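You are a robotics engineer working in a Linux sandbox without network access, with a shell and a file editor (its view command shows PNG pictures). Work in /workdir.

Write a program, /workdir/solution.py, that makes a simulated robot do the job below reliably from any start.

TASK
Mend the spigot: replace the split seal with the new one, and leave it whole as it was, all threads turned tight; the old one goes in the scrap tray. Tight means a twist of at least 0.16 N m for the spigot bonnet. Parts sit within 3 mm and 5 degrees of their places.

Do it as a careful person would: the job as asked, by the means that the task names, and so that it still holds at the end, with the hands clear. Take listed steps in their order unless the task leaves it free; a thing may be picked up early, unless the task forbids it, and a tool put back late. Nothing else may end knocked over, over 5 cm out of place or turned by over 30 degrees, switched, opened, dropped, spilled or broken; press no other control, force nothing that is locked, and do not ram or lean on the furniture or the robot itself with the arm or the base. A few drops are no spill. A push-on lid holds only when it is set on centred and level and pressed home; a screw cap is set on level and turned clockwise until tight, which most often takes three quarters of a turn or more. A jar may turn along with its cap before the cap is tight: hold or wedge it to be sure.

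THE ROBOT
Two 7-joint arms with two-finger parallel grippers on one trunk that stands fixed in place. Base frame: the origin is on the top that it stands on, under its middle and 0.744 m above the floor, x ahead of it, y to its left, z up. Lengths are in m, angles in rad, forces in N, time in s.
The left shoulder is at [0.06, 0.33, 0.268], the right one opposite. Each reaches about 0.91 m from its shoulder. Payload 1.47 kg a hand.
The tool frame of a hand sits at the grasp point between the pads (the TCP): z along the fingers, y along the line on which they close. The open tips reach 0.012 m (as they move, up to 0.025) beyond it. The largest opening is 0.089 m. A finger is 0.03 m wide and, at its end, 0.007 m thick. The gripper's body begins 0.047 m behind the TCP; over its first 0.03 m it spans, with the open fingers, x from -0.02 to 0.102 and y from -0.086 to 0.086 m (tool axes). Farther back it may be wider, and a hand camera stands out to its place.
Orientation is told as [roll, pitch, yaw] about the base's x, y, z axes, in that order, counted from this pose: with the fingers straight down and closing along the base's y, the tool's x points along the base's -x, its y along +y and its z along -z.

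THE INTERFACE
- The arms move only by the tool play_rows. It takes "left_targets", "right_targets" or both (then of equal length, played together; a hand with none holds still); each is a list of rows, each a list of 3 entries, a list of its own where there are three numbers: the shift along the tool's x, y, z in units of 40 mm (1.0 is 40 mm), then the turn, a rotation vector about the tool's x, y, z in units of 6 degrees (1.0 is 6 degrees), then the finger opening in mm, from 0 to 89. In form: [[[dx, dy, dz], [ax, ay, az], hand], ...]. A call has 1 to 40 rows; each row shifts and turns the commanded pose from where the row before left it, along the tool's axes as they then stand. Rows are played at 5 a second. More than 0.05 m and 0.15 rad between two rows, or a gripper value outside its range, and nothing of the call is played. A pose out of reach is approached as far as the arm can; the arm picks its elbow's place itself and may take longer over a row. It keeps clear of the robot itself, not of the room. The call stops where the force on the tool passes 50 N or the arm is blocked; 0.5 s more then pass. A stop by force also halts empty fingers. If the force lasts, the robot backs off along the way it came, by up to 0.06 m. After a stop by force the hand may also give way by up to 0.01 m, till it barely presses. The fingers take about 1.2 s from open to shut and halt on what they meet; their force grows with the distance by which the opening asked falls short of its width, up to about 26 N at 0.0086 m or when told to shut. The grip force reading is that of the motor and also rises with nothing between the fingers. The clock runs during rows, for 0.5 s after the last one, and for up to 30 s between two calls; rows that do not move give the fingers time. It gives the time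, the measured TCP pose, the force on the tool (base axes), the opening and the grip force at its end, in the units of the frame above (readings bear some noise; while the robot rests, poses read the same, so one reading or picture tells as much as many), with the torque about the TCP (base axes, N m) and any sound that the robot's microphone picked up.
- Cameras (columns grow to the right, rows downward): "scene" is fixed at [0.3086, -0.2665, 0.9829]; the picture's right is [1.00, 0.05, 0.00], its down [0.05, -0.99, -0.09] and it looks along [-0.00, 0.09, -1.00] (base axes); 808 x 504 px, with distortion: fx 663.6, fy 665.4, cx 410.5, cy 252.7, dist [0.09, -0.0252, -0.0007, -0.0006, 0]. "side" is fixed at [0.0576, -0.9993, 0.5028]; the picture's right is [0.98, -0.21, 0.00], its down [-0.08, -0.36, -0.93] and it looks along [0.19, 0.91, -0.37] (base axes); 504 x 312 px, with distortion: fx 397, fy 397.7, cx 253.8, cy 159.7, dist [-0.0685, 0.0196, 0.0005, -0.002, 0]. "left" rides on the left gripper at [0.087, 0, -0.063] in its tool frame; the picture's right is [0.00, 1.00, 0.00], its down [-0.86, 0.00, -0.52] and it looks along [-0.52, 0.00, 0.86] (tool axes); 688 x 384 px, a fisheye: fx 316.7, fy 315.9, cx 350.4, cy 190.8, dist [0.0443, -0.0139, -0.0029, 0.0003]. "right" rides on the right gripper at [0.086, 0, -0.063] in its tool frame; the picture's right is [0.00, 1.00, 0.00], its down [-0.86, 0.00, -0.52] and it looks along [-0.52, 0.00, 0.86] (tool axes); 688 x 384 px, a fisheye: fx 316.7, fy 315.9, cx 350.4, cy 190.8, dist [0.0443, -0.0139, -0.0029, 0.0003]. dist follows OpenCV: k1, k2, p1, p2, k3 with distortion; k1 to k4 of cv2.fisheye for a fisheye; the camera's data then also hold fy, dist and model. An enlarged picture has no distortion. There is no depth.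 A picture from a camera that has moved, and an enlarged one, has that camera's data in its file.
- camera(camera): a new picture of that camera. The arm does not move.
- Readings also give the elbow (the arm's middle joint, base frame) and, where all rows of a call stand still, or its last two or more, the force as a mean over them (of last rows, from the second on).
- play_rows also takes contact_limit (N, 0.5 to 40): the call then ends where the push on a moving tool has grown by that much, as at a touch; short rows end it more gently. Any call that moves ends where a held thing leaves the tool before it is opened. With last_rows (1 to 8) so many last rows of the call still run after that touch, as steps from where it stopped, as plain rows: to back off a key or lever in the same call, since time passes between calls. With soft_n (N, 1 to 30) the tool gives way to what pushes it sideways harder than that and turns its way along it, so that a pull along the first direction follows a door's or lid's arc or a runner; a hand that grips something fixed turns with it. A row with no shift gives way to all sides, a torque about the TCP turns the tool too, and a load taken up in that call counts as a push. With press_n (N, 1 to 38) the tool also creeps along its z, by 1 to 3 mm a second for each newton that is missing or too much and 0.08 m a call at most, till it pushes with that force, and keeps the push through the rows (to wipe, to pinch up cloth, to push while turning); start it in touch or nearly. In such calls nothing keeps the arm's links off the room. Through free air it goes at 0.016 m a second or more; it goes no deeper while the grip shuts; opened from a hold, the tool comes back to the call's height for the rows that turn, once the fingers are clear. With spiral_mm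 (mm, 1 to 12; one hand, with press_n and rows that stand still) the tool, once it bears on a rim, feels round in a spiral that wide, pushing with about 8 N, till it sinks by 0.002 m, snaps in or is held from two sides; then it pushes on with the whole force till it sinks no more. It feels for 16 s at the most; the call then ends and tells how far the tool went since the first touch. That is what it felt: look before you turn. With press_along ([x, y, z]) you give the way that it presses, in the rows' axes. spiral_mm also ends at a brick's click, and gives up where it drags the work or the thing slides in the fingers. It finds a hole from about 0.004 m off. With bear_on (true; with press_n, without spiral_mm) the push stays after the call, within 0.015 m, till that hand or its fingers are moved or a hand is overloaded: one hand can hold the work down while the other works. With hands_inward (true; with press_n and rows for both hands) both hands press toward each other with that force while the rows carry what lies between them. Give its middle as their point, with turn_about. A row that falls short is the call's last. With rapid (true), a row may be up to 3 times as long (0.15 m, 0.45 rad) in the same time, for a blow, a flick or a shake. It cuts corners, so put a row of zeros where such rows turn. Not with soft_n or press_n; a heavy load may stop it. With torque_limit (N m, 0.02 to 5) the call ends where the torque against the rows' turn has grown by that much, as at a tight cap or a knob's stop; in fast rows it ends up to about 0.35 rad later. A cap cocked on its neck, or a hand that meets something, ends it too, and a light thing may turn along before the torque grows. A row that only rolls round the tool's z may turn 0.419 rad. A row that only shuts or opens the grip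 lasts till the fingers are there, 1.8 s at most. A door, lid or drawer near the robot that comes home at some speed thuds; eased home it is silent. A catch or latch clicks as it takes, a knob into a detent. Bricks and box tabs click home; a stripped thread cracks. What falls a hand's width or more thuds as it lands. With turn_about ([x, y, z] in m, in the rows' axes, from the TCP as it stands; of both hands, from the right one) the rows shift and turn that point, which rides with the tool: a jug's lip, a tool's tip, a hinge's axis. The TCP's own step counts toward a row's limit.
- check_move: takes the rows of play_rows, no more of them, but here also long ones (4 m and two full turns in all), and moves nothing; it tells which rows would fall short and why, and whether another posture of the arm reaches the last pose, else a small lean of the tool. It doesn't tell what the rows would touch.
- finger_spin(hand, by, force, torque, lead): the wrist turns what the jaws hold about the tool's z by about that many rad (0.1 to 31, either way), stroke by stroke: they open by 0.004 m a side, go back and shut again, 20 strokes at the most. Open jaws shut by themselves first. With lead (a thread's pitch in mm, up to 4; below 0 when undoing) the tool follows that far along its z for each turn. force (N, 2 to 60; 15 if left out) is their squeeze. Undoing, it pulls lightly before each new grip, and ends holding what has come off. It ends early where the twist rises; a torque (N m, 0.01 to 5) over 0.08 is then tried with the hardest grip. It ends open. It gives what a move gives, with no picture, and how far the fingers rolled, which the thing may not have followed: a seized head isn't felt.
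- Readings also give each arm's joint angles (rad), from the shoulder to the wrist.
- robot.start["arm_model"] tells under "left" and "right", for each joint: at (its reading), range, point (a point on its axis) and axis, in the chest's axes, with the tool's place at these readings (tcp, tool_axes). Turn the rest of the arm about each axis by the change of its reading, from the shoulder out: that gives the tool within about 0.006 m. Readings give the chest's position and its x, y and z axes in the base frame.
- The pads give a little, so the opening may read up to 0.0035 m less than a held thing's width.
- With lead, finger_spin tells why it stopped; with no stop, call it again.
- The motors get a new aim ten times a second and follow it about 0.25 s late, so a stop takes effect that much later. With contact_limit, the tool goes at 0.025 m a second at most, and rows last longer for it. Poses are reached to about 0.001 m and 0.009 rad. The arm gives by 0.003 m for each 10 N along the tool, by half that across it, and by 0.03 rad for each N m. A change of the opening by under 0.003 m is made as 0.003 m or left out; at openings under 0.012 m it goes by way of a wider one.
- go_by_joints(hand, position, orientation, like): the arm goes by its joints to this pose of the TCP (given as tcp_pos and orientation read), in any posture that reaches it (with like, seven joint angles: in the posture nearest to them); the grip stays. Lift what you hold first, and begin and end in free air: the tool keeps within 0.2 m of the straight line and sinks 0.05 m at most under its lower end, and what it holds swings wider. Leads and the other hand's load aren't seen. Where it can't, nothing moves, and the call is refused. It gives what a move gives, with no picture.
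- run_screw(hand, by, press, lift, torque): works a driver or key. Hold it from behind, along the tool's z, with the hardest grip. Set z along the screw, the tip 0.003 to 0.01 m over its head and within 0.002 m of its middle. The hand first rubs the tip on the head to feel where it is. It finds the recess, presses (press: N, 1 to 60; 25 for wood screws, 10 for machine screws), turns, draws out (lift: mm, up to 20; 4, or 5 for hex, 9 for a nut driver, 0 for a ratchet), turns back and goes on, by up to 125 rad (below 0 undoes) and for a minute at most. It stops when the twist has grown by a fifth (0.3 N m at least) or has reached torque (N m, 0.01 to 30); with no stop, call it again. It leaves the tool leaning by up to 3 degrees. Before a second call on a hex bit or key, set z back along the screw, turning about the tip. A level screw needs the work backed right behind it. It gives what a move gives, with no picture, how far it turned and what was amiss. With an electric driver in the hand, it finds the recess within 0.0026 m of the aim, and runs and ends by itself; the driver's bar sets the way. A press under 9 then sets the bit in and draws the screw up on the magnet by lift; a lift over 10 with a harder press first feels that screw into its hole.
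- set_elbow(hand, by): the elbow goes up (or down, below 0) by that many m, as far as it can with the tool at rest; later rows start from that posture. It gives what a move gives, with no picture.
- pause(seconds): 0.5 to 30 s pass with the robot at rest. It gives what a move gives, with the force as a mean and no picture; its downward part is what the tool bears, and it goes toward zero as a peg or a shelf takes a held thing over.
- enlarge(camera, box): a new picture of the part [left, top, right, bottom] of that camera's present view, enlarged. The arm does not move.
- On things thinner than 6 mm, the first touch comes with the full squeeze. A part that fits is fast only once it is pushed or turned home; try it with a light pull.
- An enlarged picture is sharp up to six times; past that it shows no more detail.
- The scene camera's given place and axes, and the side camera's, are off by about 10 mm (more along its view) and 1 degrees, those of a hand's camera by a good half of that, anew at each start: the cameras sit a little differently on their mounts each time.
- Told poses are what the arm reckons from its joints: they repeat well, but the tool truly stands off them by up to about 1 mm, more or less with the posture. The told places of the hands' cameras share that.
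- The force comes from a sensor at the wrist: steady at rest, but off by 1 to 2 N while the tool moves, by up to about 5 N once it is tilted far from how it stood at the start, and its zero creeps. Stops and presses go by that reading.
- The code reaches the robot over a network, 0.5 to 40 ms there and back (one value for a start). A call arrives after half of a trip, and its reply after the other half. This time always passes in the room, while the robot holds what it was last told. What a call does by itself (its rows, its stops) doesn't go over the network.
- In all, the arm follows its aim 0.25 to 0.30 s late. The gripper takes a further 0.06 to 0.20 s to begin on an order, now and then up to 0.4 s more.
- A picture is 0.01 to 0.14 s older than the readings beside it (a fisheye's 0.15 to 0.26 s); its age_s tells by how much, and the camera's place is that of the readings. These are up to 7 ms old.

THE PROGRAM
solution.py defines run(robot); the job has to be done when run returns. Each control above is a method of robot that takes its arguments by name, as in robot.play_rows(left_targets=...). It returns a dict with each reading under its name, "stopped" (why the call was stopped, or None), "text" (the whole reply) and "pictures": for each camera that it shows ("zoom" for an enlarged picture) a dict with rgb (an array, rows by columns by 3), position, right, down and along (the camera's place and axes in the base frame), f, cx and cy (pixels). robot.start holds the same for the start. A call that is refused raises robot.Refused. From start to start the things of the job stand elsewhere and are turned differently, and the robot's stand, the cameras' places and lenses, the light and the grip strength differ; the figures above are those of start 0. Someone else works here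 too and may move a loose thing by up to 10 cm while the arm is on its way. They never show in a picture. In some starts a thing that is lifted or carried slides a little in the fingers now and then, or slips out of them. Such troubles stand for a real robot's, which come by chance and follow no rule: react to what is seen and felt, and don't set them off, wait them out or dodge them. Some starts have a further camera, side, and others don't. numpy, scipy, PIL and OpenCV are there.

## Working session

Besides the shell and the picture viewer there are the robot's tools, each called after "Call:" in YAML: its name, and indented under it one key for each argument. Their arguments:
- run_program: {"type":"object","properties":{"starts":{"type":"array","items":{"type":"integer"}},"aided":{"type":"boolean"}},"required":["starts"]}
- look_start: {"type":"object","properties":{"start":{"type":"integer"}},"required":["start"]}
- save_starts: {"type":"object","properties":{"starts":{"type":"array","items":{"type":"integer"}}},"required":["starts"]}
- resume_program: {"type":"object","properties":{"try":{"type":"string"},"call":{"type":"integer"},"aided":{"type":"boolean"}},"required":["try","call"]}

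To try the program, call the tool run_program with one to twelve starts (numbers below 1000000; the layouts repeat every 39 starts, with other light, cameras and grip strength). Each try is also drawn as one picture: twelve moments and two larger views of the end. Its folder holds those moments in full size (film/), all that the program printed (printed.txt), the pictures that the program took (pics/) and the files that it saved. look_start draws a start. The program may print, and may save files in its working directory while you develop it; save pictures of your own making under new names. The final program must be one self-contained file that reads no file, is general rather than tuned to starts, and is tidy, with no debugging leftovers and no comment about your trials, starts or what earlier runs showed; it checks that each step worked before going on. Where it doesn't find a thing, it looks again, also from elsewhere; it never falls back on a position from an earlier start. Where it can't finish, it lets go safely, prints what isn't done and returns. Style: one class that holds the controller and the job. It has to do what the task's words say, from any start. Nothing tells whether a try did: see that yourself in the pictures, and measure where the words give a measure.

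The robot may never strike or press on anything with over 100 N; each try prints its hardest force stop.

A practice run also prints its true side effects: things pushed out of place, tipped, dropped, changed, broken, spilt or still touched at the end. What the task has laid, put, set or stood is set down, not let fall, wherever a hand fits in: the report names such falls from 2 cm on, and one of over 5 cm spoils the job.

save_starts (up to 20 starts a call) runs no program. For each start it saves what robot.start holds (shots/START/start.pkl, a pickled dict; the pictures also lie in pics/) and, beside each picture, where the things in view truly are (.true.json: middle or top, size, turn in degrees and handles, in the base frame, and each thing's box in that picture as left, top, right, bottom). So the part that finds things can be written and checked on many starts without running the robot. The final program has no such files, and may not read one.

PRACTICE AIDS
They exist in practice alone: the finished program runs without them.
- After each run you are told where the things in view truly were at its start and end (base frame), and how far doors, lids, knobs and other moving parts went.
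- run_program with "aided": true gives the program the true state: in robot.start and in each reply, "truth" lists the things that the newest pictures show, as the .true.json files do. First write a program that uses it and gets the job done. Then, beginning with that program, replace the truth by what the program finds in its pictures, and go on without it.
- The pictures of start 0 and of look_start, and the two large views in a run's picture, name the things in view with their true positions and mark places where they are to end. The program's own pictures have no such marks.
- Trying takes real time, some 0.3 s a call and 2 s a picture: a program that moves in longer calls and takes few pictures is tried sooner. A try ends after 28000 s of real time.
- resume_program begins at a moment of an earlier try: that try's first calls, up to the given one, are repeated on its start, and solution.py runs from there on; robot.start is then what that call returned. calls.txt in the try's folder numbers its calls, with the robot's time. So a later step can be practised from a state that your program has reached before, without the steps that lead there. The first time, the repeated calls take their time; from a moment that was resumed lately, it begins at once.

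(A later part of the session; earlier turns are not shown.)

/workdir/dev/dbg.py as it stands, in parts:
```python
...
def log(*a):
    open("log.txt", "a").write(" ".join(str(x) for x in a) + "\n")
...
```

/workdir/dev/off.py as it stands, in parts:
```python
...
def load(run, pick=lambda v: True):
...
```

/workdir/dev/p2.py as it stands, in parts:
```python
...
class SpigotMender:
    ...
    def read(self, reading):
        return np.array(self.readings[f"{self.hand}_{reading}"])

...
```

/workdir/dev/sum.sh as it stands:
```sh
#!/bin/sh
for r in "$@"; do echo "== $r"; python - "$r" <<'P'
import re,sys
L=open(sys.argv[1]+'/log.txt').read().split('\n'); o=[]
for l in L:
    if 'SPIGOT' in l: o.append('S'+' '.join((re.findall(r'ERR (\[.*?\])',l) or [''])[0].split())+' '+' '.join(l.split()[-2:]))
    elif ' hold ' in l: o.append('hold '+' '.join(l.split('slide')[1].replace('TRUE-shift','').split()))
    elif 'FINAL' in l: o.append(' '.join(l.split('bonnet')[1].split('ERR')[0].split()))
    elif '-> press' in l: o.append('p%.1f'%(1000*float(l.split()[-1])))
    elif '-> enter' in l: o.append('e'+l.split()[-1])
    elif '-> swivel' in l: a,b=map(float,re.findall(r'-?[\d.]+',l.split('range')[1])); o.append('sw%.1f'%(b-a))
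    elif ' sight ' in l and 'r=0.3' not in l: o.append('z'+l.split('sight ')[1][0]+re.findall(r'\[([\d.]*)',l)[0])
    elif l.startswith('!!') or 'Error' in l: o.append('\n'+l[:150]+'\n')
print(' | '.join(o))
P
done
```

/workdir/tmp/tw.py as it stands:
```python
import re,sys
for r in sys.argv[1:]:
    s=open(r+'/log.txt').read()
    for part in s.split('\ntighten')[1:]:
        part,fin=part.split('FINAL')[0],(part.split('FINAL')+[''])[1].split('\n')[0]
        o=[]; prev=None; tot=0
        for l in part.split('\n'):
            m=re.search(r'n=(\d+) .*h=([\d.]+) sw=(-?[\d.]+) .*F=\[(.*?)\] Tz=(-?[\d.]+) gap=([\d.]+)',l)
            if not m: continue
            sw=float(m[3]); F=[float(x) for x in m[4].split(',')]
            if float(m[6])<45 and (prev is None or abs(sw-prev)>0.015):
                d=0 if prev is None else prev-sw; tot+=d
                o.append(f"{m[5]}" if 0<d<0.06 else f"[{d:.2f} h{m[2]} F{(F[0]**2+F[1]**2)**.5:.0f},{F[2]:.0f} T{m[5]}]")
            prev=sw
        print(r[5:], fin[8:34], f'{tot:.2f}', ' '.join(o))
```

Call:
run_program:
  starts: [34,35,36,37,38,68]
  aided: true

```text
start 34: the program ran to its end; ended at 317 s after 224 calls; force stops 0; side effects: none; picture: runs/029_start34/film.png
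truly, at the start (base frame, m): new seal middle [0.259, -0.342, 0.015], turned 163.0 degrees; spigot bonnet middle [0.216, -0.221, 0.097], turned -96.0 degrees; scrap tray top [0.148, -0.12, -0.002], turned 120.0 degrees; leaflet middle [0.562, -0.214, 0.126], turned -88.0 degrees; portion ring middle [0.417, 0.048, 0.001], turned -96.0 degrees; pump plunger middle [0.496, 0.125, 0.046], turned -96.0 degrees; collar nut middle [0.396, 0.131, 0.005], turned -96.0 degrees; pump head middle [0.295, 0.123, 0.009], turned -6.0 degrees
truly, at the end (base frame, m): new seal middle [0.216, -0.221, 0.073], turned 163.0 degrees; spigot bonnet middle [0.216, -0.221, 0.097], turned -98.0 degrees; split seal middle [0.148, -0.121, 0.019], turned -110.0 degrees; scrap tray top [0.148, -0.121, -0.002], turned 120.0 degrees; scrap tray middle [0.148, -0.121, 0.005], turned -60.0 degrees; pump head middle [0.295, 0.123, 0.009], turned -6.0 degrees; portion ring middle [0.417, 0.048, 0.001], turned -96.0 degrees
The spigot is mended.

start 35: the program ran to its end; ended at 491 s after 328 calls; force stops 0; side effects: none; picture: runs/029_start35/film.png
truly, at the start (base frame, m): new seal middle [0.241, -0.322, 0.019], turned -128.0 degrees; spigot bonnet middle [0.267, -0.224, 0.101], turned -84.0 degrees; scrap tray top [0.149, -0.117, 0.002], turned 84.0 degrees; leaflet middle [0.515, -0.202, 0.13], turned -84.0 degrees; portion ring middle [0.408, 0.081, 0.005], turned -84.0 degrees; pump head middle [0.272, 0.129, 0.013], turned 6.0 degrees; scrap tray middle [0.149, -0.117, 0.009], turned -96.0 degrees; collar nut middle [0.37, 0.158, 0.009], turned -84.0 degrees
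truly, at the end (base frame, m): new seal middle [0.267, -0.224, 0.077], turned -120.0 degrees; spigot bonnet middle [0.267, -0.224, 0.101], turned -85.0 degrees; split seal middle [0.149, -0.117, 0.023], turned -89.0 degrees; scrap tray top [0.149, -0.117, 0.002], turned 84.0 degrees; scrap tray middle [0.149, -0.117, 0.009], turned -96.0 degrees; pump head middle [0.272, 0.129, 0.013], turned 6.0 degrees; leaflet middle [0.515, -0.202, 0.13], turned -84.0 degrees; portion ring middle [0.408, 0.081, 0.005], turned -84.0 degrees
Trouble: the bonnet does not sit as it did before
The spigot is mended.

start 36: the program ran to its end; ended at 187 s after 146 calls; force stops 0; side effects: none; picture: runs/029_start36/film.png
truly, at the start (base frame, m): new seal middle [0.19, -0.291, 0.018], turned -70.0 degrees; spigot bonnet middle [0.241, -0.147, 0.1], turned -81.0 degrees; scrap tray top [0.146, 0.009, 0.001], turned 123.0 degrees; leaflet middle [0.539, -0.081, 0.129], turned -75.0 degrees; portion ring middle [0.365, 0.165, 0.004], turned -81.0 degrees; scrap tray middle [0.146, 0.009, 0.008], turned -57.0 degrees; pump plunger middle [0.421, 0.26, 0.049], turned -81.0 degrees; collar nut middle [0.323, 0.24, 0.008], turned -81.0 degrees; pump head middle [0.227, 0.205, 0.012], turned 9.0 degrees
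truly, at the end (base frame, m): new seal middle [0.146, -0.349, 0.008], turned -28.0 degrees; spigot bonnet middle [0.125, -0.151, 0.028], turned -75.0 degrees; split seal middle [0.147, 0.01, 0.022], turned -85.0 degrees; scrap tray top [0.146, 0.008, 0.001], turned 123.0 degrees; scrap tray middle [0.146, 0.008, 0.008], turned -57.0 degrees
Trouble: the new seal is no longer where it was
Trouble: the arm finds no free way to the place
Trouble: the arm finds no free way to the place
Trouble: the arm finds no free way to the place
Trouble: the arm finds no free way to the place
Trouble: the arm finds no free way to the place
Not done: seat the new seal; screw the bonnet on tight; see that the split seal is still in the tray

start 37: the program ran to its end; ended at 538 s after 345 calls; force stops 0; side effects: none; picture: runs/029_start37/film.png
truly, at the start (base frame, m): new seal middle [0.28, -0.309, 0.014], turned -169.0 degrees; spigot bonnet middle [0.174, -0.231, 0.096], turned -101.0 degrees; scrap tray top [0.053, -0.186, -0.004], turned 142.0 degrees; leaflet middle [0.492, -0.266, 0.125], turned -106.0 degrees; portion ring middle [0.396, 0.021, -0.001], turned -101.0 degrees; pump plunger middle [0.481, 0.091, 0.044], turned -101.0 degrees; collar nut middle [0.382, 0.105, 0.004], turned -101.0 degrees; pump head middle [0.28, 0.105, 0.007], turned -11.0 degrees; syrup server middle [0.417, 0.231, 0.042], turned -101.0 degrees; valve ball middle [0.29, 0.235, 0.005], turned -101.0 degrees; leaflet middle [0.7, 0.176, 0.125], turned -101.0 degrees; ball rest middle [0.294, 0.255, -0.004], turned -101.0 degrees
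truly, at the end (base frame, m): new seal middle [0.174, -0.231, 0.072], turned -177.0 degrees; spigot bonnet middle [0.174, -0.231, 0.096], turned -100.0 degrees; split seal middle [0.053, -0.187, 0.018], turned -41.0 degrees; scrap tray top [0.053, -0.187, -0.004], turned 142.0 degrees; scrap tray middle [0.053, -0.187, 0.003], turned -38.0 degrees
The spigot is mended.

start 38: the program ran to its end; ended at 379 s after 265 calls; force stops 0; side effects: none; picture: runs/029_start38/film.png
truly, at the start (base frame, m): new seal middle [0.35, -0.234, 0.018], turned 49.0 degrees; spigot bonnet middle [0.184, -0.22, 0.099], turned -101.0 degrees; scrap tray top [0.315, -0.063, 0.0], turned 82.0 degrees; leaflet middle [0.515, -0.26, 0.129], turned -90.0 degrees; scrap tray middle [0.315, -0.063, 0.007], turned -98.0 degrees; portion ring middle [0.405, 0.034, 0.003], turned -101.0 degrees; pump head middle [0.288, 0.117, 0.011], turned -11.0 degrees; collar nut middle [0.39, 0.118, 0.008], turned -101.0 degrees; pump plunger middle [0.489, 0.104, 0.048], turned -101.0 degrees
truly, at the end (base frame, m): new seal middle [0.184, -0.22, 0.075], turned 34.0 degrees; spigot bonnet middle [0.184, -0.22, 0.099], turned -102.0 degrees; split seal middle [0.317, -0.064, 0.022], turned -87.0 degrees; scrap tray top [0.315, -0.063, 0.0], turned 82.0 degrees; scrap tray middle [0.315, -0.063, 0.007], turned -98.0 degrees; portion ring middle [0.405, 0.034, 0.003], turned -101.0 degrees; pump head middle [0.288, 0.117, 0.011], turned -11.0 degrees; collar nut middle [0.39, 0.118, 0.008], turned -101.0 degrees; leaflet middle [0.515, -0.26, 0.129], turned -90.0 degrees; pump plunger middle [0.489, 0.104, 0.048], turned -101.0 degrees; syrup server middle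 [0.424, 0.244, 0.046], turned -101.0 degrees; valve ball middle [0.297, 0.247, 0.009], turned -101.0 degrees; ball rest middle [0.301, 0.267, 0.0], turned -101.0 degrees
The spigot is mended.

start 68: the program ran to its end; ended at 408 s after 276 calls; force stops 0; side effects: none; picture: runs/029_start68/film.png
truly, at the start (base frame, m): new seal middle [0.119, -0.159, 0.017], turned -130.0 degrees; spigot bonnet middle [0.168, -0.202, 0.099], turned -101.0 degrees; scrap tray top [0.195, -0.049, 0.0], turned 113.0 degrees; pump plunger middle [0.475, 0.121, 0.048], turned -101.0 degrees; leaflet middle [0.526, -0.236, 0.128], turned -113.0 degrees; portion ring middle [0.39, 0.05, 0.003], turned -101.0 degrees; collar nut middle [0.376, 0.135, 0.007], turned -101.0 degrees; pump head middle [0.274, 0.134, 0.011], turned -11.0 degrees; scrap tray middle [0.195, -0.049, 0.007], turned -67.0 degrees
truly, at the end (base frame, m): new seal middle [0.168, -0.202, 0.075], turned -122.0 degrees; spigot bonnet middle [0.168, -0.202, 0.099], turned -99.0 degrees; split seal middle [0.196, -0.05, 0.021], turned -100.0 degrees; scrap tray top [0.195, -0.049, 0.0], turned 113.0 degrees; scrap tray middle [0.195, -0.049, 0.007], turned -67.0 degrees; pump head middle [0.274, 0.134, 0.011], turned -11.0 degrees; portion ring middle [0.39, 0.05, 0.003], turned -101.0 degrees; collar nut middle [0.376, 0.135, 0.007], turned -101.0 degrees; pump plunger middle [0.475, 0.121, 0.048], turned -101.0 degrees; leaflet middle [0.526, -0.236, 0.128], turned -113.0 degrees; valve ball middle [0.283, 0.264, 0.009], turned -101.0 degrees
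The spigot is mended.
```

```bash
cd /workdir && dev/sum.sh runs/029*; python tmp/tw.py runs/029* | sed 's/\[.*\]/../'
```

```text
== runs/029_start34
S[ 0.5 -0.5 0.9] left False | zn0.76 | sw4.8 | p-0.0 | zt0.9 | p-0.1 | zt0.81 | zt0.67 | zt0.87 | zn0.87 | zn0.85 | hold 0.0 [ 0.7 0.2 -0.2] tilt 1 | e77.6 | p-0.1 | zb0.91 | zb0.96 | hold -0.0 [-0.3 -0.6 0.1] tilt 0 | e78.3 | sw4.8 | dz -0.2 dyaw -1.0 fit 0.93 | zt0.97
== runs/029_start35
S[-0.2 0.7 0.9] left False | zn0.91 | sw4.8 | p-0.5 | zt0.84 | p0.3 | zt0.91 | zt0.87 | zt0.93 | zn0.8 | zn0.86 | hold -0.0 [-1. 0.2 -0.5] tilt 1 | e79.3 | p0.1 | zb0.98 | zb1.0 | hold 0.0 [ 1.8 -0.5 -0.5] tilt 0 | e78.6 | sw4.8 | dz 0.2 dyaw -9.3 fit 0.94 | 
!! screw_on_bonnet the bonnet does not sit as it did before
 | sw4.8 | zb0.93 | zb0.94 | hold -0.0 [ 0.3 0.3 -0.3] tilt 0 | e78.4 | sw4.8 | dz 0.1 dyaw -0.4 fit 0.95 | zt0.93
== runs/029_start36
S[0.4 0.6 0.2] left False | zn0.89 | sw4.8 | p0.4 | zt0.87 | p0.0 | zt0.88 | zt0.79 | zt0.88 | zn0.82 | zn0.44 | 
!! pick_up the new seal is no longer where it was
 | 
!! seat_new_seal the new seal is no longer where it was
 | zn0.73 | 
!! pick_up the arm finds no free way to the place
 | 
!! seat_new_seal the arm finds no free way to the place
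 | zn0.73 | 
!! pick_up the arm finds no free way to the place
 | 
!! seat_new_seal the arm finds no free way to the place
 | zn0.73 | 
!! pick_up the arm finds no free way to the place
 | 
!! seat_new_seal the arm finds no free way to the place
 | zn0.72 | 
!! pick_up the arm finds no free way to the place
 | 
!! seat_new_seal the arm finds no free way to the place
 | zn0.77 | 
!! pick_up the arm finds no free way to the place
 | 
!! seat_new_seal the arm finds no free way to the place

== runs/029_start37
S[-0.2 0.1 0.6] left False | zn0.8 | sw1.2 | p-0.1 | zt0.72 | p0.1 | zt0.96 | zt0.86 | zt0.95 | zn0.82 | zn0.91 | hold -0.0 [-0. 0. 0.2] tilt 1 | e78.5 | p-0.2 | zb0.91 | zb0.94 | hold -0.0 [ 0.6 -0.1 0. ] tilt 0 | e78.6 | sw1.5 | dz 0.2 dyaw 0.6 fit 0.92 | zt0.99
== runs/029_start38
S[-0.8 0.4 0.7] left False | zn0.87 | sw2.7 | p0.1 | zt0.98 | p0.1 | zt0.89 | zt0.87 | zt0.92 | zn0.29 | zn0.77 | zn0.77 | hold -0.0 [ 0.7 0.1 -0.8] tilt 1 | e57.6 | p-0.1 | zb0.95 | zb0.86 | hold -0.0 [ 1.2 -0.2 -0.4] tilt 0 | e78.7 | sw2.7 | dz -0.1 dyaw -0.1 fit 0.8 | zt0.92
== runs/029_start68
S[-0.4 -0.9 0.6] left False | zn0.83 | sw2.6 | p0.3 | zt0.67 | p-0.3 | zt0.75 | zt0.83 | zt0.77 | zn0.82 | zn0.81 | hold 0.0 [ 0.6 -0.4 0.4] tilt 1 | e77.2 | p-0.3 | zb0.93 | zb0.96 | hold -0.0 [-0.7 0.1 0.1] tilt 0 | e78.3 | sw0.8 | sw2.6 | dz 0.9 dyaw 2.2 fit 0.89 | zt0.77
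029_start34 dz -0.2 dyaw -1.0 fit 0.93 18.19 .. 0.22 0.26 0.26 0.28 0.28
029_start35 dz 0.2 dyaw -9.3 fit 0.94  18.23 .. 0.23 0.25
029_start35 dz 0.1 dyaw -0.4 fit 0.95  17.98 .. 0.22 0.22 0.24 0.27 0.27 0.26
029_start37 dz 0.2 dyaw 0.6 fit 0.92 E 18.29 .. 0.22 0.25 0.24 0.27
029_start38 dz -0.1 dyaw -0.1 fit 0.8  17.98 .. 0.23 0.23 0.25 0.26 0.3
029_start68 dz 0.9 dyaw 2.2 fit 0.89 E 18.17 .. 0.17 0.22 0.25 0.26
```

```bash
cd /workdir && grep -n -A40 '^seat_new_seal' runs/029_start36/log.txt | cut -c1-260 | head -64; ls runs/029_start36/pics | tail -22 | tr '\n' ' '
```

```text
119:seat_new_seal
120-locate new seal
121-   #116 t=163.5 n=11  xy=[ 190.3 -288.9] h=200.5 sw=1.39 ln=0.00 F=[0.1, 0.1, 0.0] Tz=-0.01 gap=28.5 gf=0.2 
122-   #117 sight new seal r=0.3 [0.78, 0.78, 0.32, 0.28] [ 190.9 -289.9   -3.5] tilt 0 ERR [0.9 1.1 0. ] yaw 70 truetilt 0 1.3s
123-   #118 sight new seal r=0.04 [0.82] [ 190.5 -290.    -3.5] tilt 0 ERR [0.5 1.  0. ] yaw 70 truetilt 0 0.0s
124-choose_arm new seal spigot spigot
125-   -> choose_arm 0.0
126-pick_up new seal
127-   #119 t=166.2 n=3  xy=[ 190.3 -288.8] h=200.5 sw=1.39 ln=0.01 F=[0.0, 0.2, 0.1] Tz=-0.01 gap=32.5 gf=0.1 
128-   #121 t=168.0 n=6  xy=[ 190.2 -290.2] h=93.6 sw=1.36 ln=0.00 F=[0.2, 0.2, 0.2] Tz=-0.01 gap=32.5 gf=0.1 
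129-   #122 sight new seal r=0.04 [0.44, 0.24, 0.22, 0.2] [ 163.6 -321.5    6. ] tilt 86 ERR [ -6.9  -0.1 -11.5] yaw -114 truetilt 40 0.6s
130-!! pick_up the new seal is no longer where it was
131-!! seat_new_seal the new seal is no longer where it was
132-   #124 t=170.9 n=8  xy=[ 190.  -290.2] h=175.0 sw=1.36 ln=0.00 F=[0.0, -0.1, 0.0] Tz=-0.01 gap=32.5 gf=0.2 
133:seat_new_seal
134-locate new seal
135-   #126 t=172.1 n=3  xy=[ 190.1 -290.2] h=200.6 sw=1.40 ln=0.00 F=[0.1, 0.1, 0.0] Tz=-0.01 gap=32.5 gf=0.0 
136-   #127 sight new seal r=0.3 [0.88, 0.86, 0.85, 0.42] [ 157.2 -328.6    6. ] tilt 86 ERR [ 1.3  1.4 -0.5] yaw -90 truetilt 86 1.5s
137-   #128 sight new seal r=0.04 [0.73, 0.72, 0.72, 0.72] [ 157.1 -329.3    6. ] tilt 86 ERR [ 0.8  0.8 -0.5] yaw -91 truetilt 86 0.6s
138-choose_arm new seal spigot spigot
139-   -> choose_arm 0.0
140-pick_up new seal
141-!! pick_up the arm finds no free way to the place
142-!! seat_new_seal the arm finds no free way to the place
143:seat_new_seal
144-locate new seal
145-   #130 t=176.3 n=6  xy=[ 181.8 -305.4] h=197.4 sw=1.71 ln=0.17 F=[0.0, 0.2, 0.3] Tz=0.0 gap=32.5 gf=0.0 
146-   #131 sight new seal r=0.3 [0.89] [ 157.  -328.3    6. ] tilt 86 ERR [ 1.   1.8 -0.5] yaw -90 truetilt 86 0.0s
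147-   #132 sight new seal r=0.04 [0.73, 0.73, 0.72, 0.72] [ 157.1 -328.9    6. ] tilt 86 ERR [ 0.8  1.3 -0.5] yaw -91 truetilt 86 0.6s
148-choose_arm new seal spigot spigot
149-   -> choose_arm 0.0
150-pick_up new seal
151-!! pick_up the arm finds no free way to the place
152-!! seat_new_seal the arm finds no free way to the place
153:seat_new_seal
154-locate new seal
155-   #134 t=178.4 n=3  xy=[ 180.8 -304.9] h=197.4 sw=1.71 ln=0.17 F=[0.0, 0.0, 0.0] Tz=-0.01 gap=32.5 gf=0.1 
156-   #135 sight new seal r=0.3 [0.89] [ 157.  -328.3    6. ] tilt 86 ERR [ 0.9  1.8 -0.5] yaw -90 truetilt 86 0.0s
157-   #136 sight new seal r=0.04 [0.73, 0.73, 0.72, 0.72] [ 157.2 -328.8    6. ] tilt 86 ERR [ 1.   1.4 -0.5] yaw -91 truetilt 86 0.6s
158-choose_arm new seal spigot spigot
159-   -> choose_arm 0.0
160-pick_up new seal
161-!! pick_up the arm finds no free way to the place
162-!! seat_new_seal the arm finds no free way to the place
163:seat_new_seal
164-locate new seal
165-   #138 t=180.9 n=5  xy=[ 180.9 -305.1] h=197.4 sw=1.37 ln=0.17 F=[0.2, 0.3, 0.1] Tz=0.0 gap=32.5 gf=0.1 
166-   #139 sight new seal r=0.3 [0.83] [ 157.5 -328.6    6. ] tilt 86 ERR [ 1.3  1.5 -0.5] yaw -90 truetilt 86 0.0s
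167-   #140 sight new seal r=0.04 [0.72, 0.71, 0.71, 0.7] [ 157.1 -329.1    6. ] tilt 86 ERR [ 0.9  1.  -0.5] yaw -91 truetilt 86 0.7s
168-choose_arm new seal spigot spigot
169-   -> choose_arm 0.0
170-pick_up new seal
171-!! pick_up the arm finds no free way to the place
172-!! seat_new_seal the arm finds no free way to the place
173:seat_new_seal
174-locate new seal
175-   #142 t=183.5 n=5  xy=[ 180.7 -305.4] h=197.2 sw=1.70 ln=0.17 F=[-0.1, 0.1, 0.1] Tz=0.0 gap=32.5 gf=0.0 
176-   #143 sight new seal r=0.3 [0.85] [ 157.3 -328.2    6. ] tilt 86 ERR [ 1.2  1.8 -0.5] yaw -90 truetilt 86 0.0s
177-   #144 sight new seal r=0.04 [0.77, 0.76, 0.75, 0.75] [ 157.5 -328.9    6. ] tilt 86 ERR [ 1.2  1.3 -0.5] yaw -91 truetilt 86 0.7s
178-choose_arm new seal spigot spigot
179-   -> choose_arm 0.0
180-pick_up new seal
181-!! pick_up the arm finds no free way to the place
182-!! seat_new_seal the arm finds no free way to the place
146_zoom.json 146_zoom.png 151_left.json 151_left.png 152_zoom.json 152_zoom.png 155_left.json 155_left.png 156_zoom.json 156_zoom.png 160_left.json 160_left.png 161_zoom.json 161_zoom.png 164_left.json 164_left.png 165_zoom.json 165_zoom.png 168_left.json 168_left.png 169_zoom.json 169_zoom.png 
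```

View /workdir/runs/029_start36/film.png

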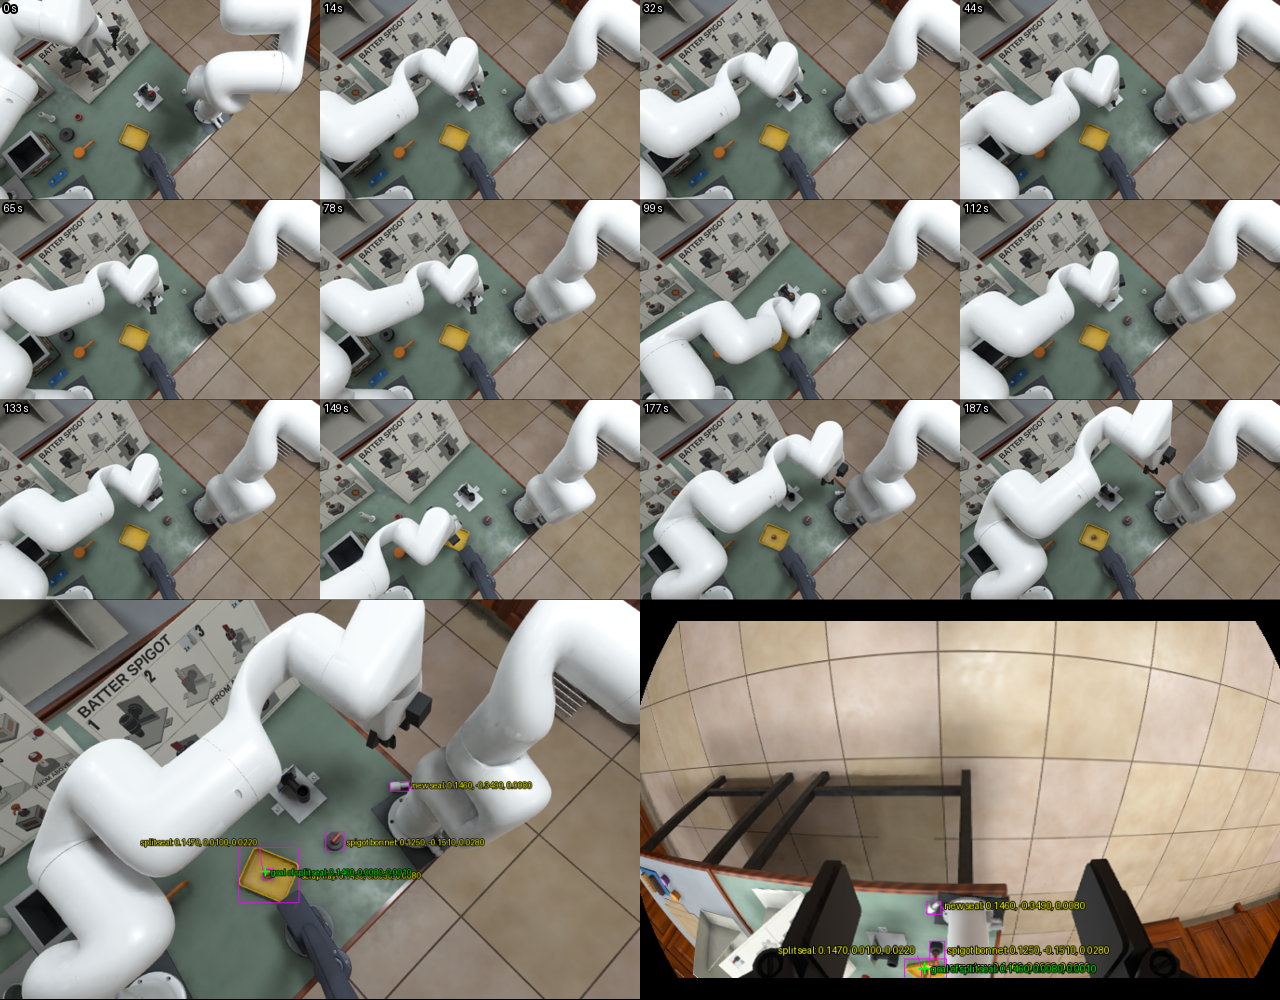

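```bash
cd /workdir && for r in 029_start35 028_start28; do grep -m1 -B9 -A16 '^tighten' runs/$r/log.txt | cut -c1-170; done; python - <<'E'
import pickle,glob,numpy as np,re
for r in sorted(glob.glob('runs/02[6789]*')):
    d=pickle.load(open(r+'/dbg.pkl','rb')); o=[]
    y0=[v['truth']['spigot bonnet']['yaw'] for v in d['views'] if 'spigot bonnet' in v['truth']][0]
    fin=list(map(int,re.findall(r'#(\d+) FINAL',open(r+'/log.txt').read())))
    for v in d['views']:
        t=v['truth'].get('spigot bonnet')
        if v.get('hold') and v['held']=='bonnet' and t: o.append(('set',t['yaw']-y0))
        if v['n'] in fin and t: o.append(('fin',t['yaw']-y0))
    print(r,o)
E
```

```text
   #181 t=245.8 n=23 {'contact_limit': 5} xy=[ 267.7 -223.4] h=106.2 sw=-1.61 ln=0.01 F=[2.9, -1.7, -2.7] Tz=-0.03 gap=38.4 gf=27.6 STOP15 
   #182 t=247.2 n=4  xy=[ 267.6 -223.7] h=106.2 sw=-1.62 ln=0.00 F=[1.2, 3.3, 4.3] Tz=0.01 gap=38.4 gf=28.2 
   #183 t=248.3 n=3  xy=[ 267.6 -223.7] h=106.2 sw=-1.62 ln=0.00 F=[1.0, 3.0, 8.0] Tz=0.0 gap=38.4 gf=27.8 
   #184 t=249.5 n=3  xy=[ 267.6 -223.7] h=106.2 sw=-1.62 ln=0.00 F=[1.1, 3.3, 8.0] Tz=0.0 gap=38.4 gf=28.1 
   #185 t=250.6 n=3  xy=[ 267.6 -223.6] h=106.2 sw=-1.62 ln=0.00 F=[0.5, 2.2, 9.0] Tz=0.0 gap=38.4 gf=28.3 
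   #186 t=251.8 n=3  xy=[ 267.4 -223.2] h=106.7 sw=-1.62 ln=0.01 F=[2.7, 0.6, 0.0] Tz=0.0 gap=38.4 gf=28.1 
   #187 t=252.9 n=3  xy=[ 267.5 -223.4] h=106.3 sw=-1.62 ln=0.01 F=[1.9, 2.2, 1.9] Tz=0.01 gap=38.4 gf=27.8 
   #188 t=254.0 n=3  xy=[ 267.6 -223.5] h=106.3 sw=-1.62 ln=0.01 F=[1.4, 3.3, 4.3] Tz=0.02 gap=38.4 gf=27.6 
   -> enter foot 78.6
tighten
swivel_range
   -> swivel_range [-2.3687  2.4313]
   #191 t=255.6 n=5  xy=[ 268.1 -224.3] h=106.1 sw=-2.38 ln=0.01 F=[1.7, 3.8, 3.6] Tz=0.02 gap=38.4 gf=27.9 
   #192 t=256.7 n=3  xy=[ 268.1 -224.3] h=106.1 sw=-2.38 ln=0.01 F=[3.6, 1.1, -0.5] Tz=0.02 gap=38.4 gf=27.9 
   #193 t=258.3 n=3  xy=[ 266.4 -225.3] h=106.9 sw=-2.38 ln=0.01 F=[0.0, 0.0, 0.6] Tz=0.01 gap=54.1 gf=0.0 
   #194 t=262.0 n=16  xy=[ 264.9 -226.5] h=107.2 sw=2.43 ln=0.01 F=[0.1, -0.1, 0.4] Tz=0.01 gap=54.1 gf=0.0 
   #195 t=263.1 n=3  xy=[ 266.7 -223.7] h=106.0 sw=2.42 ln=0.01 F=[0.2, 0.0, 0.5] Tz=0.01 gap=54.1 gf=0.0 
   #196 t=264.9 n=3  xy=[ 266.9 -223.9] h=106.0 sw=2.43 ln=0.01 F=[0.2, 0.3, 0.5] Tz=-0.01 gap=39.3 gf=26.8 
   #197 t=268.6 n=16 {'torque_limit': 0.2} xy=[ 266.8 -223.7] h=104.5 sw=-2.37 ln=0.00 F=[0.1, 0.1, 0.4] Tz=-0.03 gap=39.3 gf=27.4 
      axis [ 266.9 -223.8]
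   #198 t=270.2 n=3  xy=[ 266.8 -223.6] h=104.3 sw=-2.37 ln=0.00 F=[-0.2, 0.1, 0.6] Tz=0.0 gap=54.4 gf=0.2 
   #199 t=273.9 n=16  xy=[ 266.8 -224.1] h=104.5 sw=2.42 ln=0.01 F=[0.2, 0.1, 0.6] Tz=0.0 gap=54.4 gf=0.0 
   #200 t=275.1 n=3  xy=[ 266.9 -224.1] h=104.5 sw=2.42 ln=0.01 F=[0.4, 0.2, 0.6] Tz=0.0 gap=54.4 gf=0.0 
   #201 t=276.8 n=3  xy=[ 266.7 -223.9] h=103.9 sw=2.42 ln=0.01 F=[-0.1, 0.0, 0.8] Tz=-0.01 gap=39.6 gf=28.3 
   #202 t=280.5 n=16 {'torque_limit': 0.2} xy=[ 267.2 -223.8] h=102.2 sw=-2.37 ln=0.00 F=[0.4, 0.1, 0.6] Tz=-0.02 gap=39.6 gf=28.1 
      axis [ 266.9 -223.7]
   #209 t=311.6 n=23 {'contact_limit': 5} xy=[ 206.8 -243.3] h=106.1 sw=1.44 ln=0.00 F=[0.0, -0.7, -3.6] Tz=-0.01 gap=38.4 gf=26.3 STOP16 
   #210 t=312.9 n=4  xy=[ 206.9 -243.8] h=106.0 sw=1.44 ln=0.00 F=[-1.2, 7.2, 6.6] Tz=0.0 gap=38.4 gf=26.3 
   #211 t=314.1 n=3  xy=[ 206.8 -243.7] h=106.0 sw=1.44 ln=0.01 F=[0.0, 3.7, 6.4] Tz=-0.01 gap=38.4 gf=26.3 
   #212 t=315.3 n=3  xy=[ 206.8 -243.6] h=106.1 sw=1.44 ln=0.01 F=[-0.6, 2.6, 7.5] Tz=-0.01 gap=38.4 gf=26.8 
   #213 t=316.5 n=3  xy=[ 206.7 -243.6] h=106.1 sw=1.44 ln=0.01 F=[0.3, 1.5, 8.3] Tz=-0.01 gap=38.4 gf=26.4 
   #214 t=317.6 n=3  xy=[ 206.4 -243.6] h=106.4 sw=1.44 ln=0.01 F=[0.3, 3.1, -0.2] Tz=0.0 gap=38.4 gf=26.9 
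   #215 t=318.8 n=3  xy=[ 206.4 -243.4] h=105.9 sw=1.44 ln=0.02 F=[-0.1, 1.1, 1.6] Tz=0.0 gap=38.4 gf=25.8 
   #216 t=320.0 n=3  xy=[ 206.4 -243.5] h=105.9 sw=1.44 ln=0.02 F=[-0.2, 1.9, 4.0] Tz=0.0 gap=38.4 gf=26.8 
   -> enter foot 78.7
tighten
swivel_range
   #217 check left hand would fall short: row 18.. (row 18: the arm would meet the other arm; short by 0.0 m and 0.087 rad; another posture of the arm reaches the last po
   -> swivel_range [-0.6575  2.3425]
   #219 t=321.6 n=5  xy=[ 206.7 -243.2] h=105.5 sw=0.65 ln=0.01 F=[-0.1, 0.6, 3.1] Tz=-0.01 gap=38.4 gf=26.2 
   #220 t=323.6 n=3  xy=[ 206.7 -243.2] h=105.5 sw=0.65 ln=0.01 F=[0.3, -0.3, 0.3] Tz=-0.01 gap=54.0 gf=0.0 
   #221 t=325.5 n=7  xy=[ 206.2 -243.2] h=103.4 sw=2.34 ln=0.01 F=[0.0, 0.1, 0.1] Tz=0.0 gap=54.0 gf=0.0 
   #222 t=326.7 n=3  xy=[ 205.8 -243.9] h=105.6 sw=2.34 ln=0.01 F=[-0.1, -0.1, 0.1] Tz=-0.01 gap=54.0 gf=0.0 
   #223 t=328.5 n=3  xy=[ 205.8 -243.9] h=105.6 sw=2.34 ln=0.01 F=[-0.1, 0.1, 0.3] Tz=-0.01 gap=39.5 gf=26.4 
   #224 t=331.2 n=11 {'torque_limit': 0.2} xy=[ 206.7 -242.4] h=104.5 sw=-0.66 ln=0.00 F=[-0.2, 4.4, 0.9] Tz=0.02 gap=39.5 gf=26.4 
      axis [ 206.4 -243.3]
   #225 t=333.2 n=3  xy=[ 206.7 -242.3] h=104.5 sw=-0.67 ln=0.00 F=[0.4, 0.1, 0.1] Tz=-0.01 gap=55.5 gf=0.1 
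   #226 t=336.0 n=11  xy=[ 205.7 -243.7] h=105.0 sw=2.34 ln=0.00 F=[0.4, -0.3, 0.3] Tz=0.0 gap=55.5 gf=0.1 
   #227 t=337.2 n=3  xy=[ 206.5 -244.2] h=104.2 sw=2.34 ln=0.00 F=[0.3, 0.0, 0.4] Tz=0.0 gap=55.5 gf=0.0 
   #228 t=339.0 n=3  xy=[ 206.  -243.9] h=104.2 sw=2.34 ln=0.00 F=[-0.9, -2.4, 0.2] Tz=0.02 gap=38.8 gf=27.0 
   #229 t=341.7 n=11 {'torque_limit': 0.2} xy=[ 206.5 -242.5] h=103.2 sw=-0.66 ln=0.00 F=[-0.8, 3.4, 1.6] Tz=0.02 gap=38.8 gf=27.0 
      axis [ 206.2 -243.3]
runs/026_start12 [('set', -3.0), ('fin', 2.0)]
runs/026_start13 [('set', -3.0), ('fin', 0.0)]
runs/026_start19 [('set', -3.0), ('fin', -1.0)]
runs/026_start22 [('set', -3.0), ('fin', 2.0)]
runs/027_start20 [('set', -3.0), ('fin', 0.0), ('set', -4.0), ('fin', 1.0)]
runs/027_start21 [('set', -3.0), ('fin', 1.0)]
runs/027_start23 [('set', -4.0), ('fin', -2.0)]
runs/027_start24 [('set', -3.0), ('fin', 1.0)]
runs/027_start25 [('set', -6.0), ('fin', -2.0)]
runs/027_start26 [('set', -3.0), ('fin', 1.0)]
runs/028_start27 [('set', -4.0), ('fin', 1.0)]
runs/028_start28 [('set', -2.0), ('fin', -5.0), ('set', -2.0), ('fin', 2.0)]
runs/028_start29 [('set', -3.0), ('fin', 2.0)]
runs/028_start30 [('set', -3.0), ('fin', 1.0)]
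runs/028_start31 [('set', -2.0), ('fin', 3.0)]
runs/028_start32 [('set', -3.0), ('fin', 1.0)]
runs/029_start34 [('set', -4.0), ('fin', -2.0)]
runs/029_start35 [('set', -3.0), ('fin', -10.0), ('set', -4.0), ('fin', -1.0)]
runs/029_start36 []
runs/029_start37 [('set', -4.0), ('fin', 1.0)]
runs/029_start38 [('set', -3.0), ('fin', -1.0)]
runs/029_start68 [('set', -3.0), ('fin', 2.0)]
```

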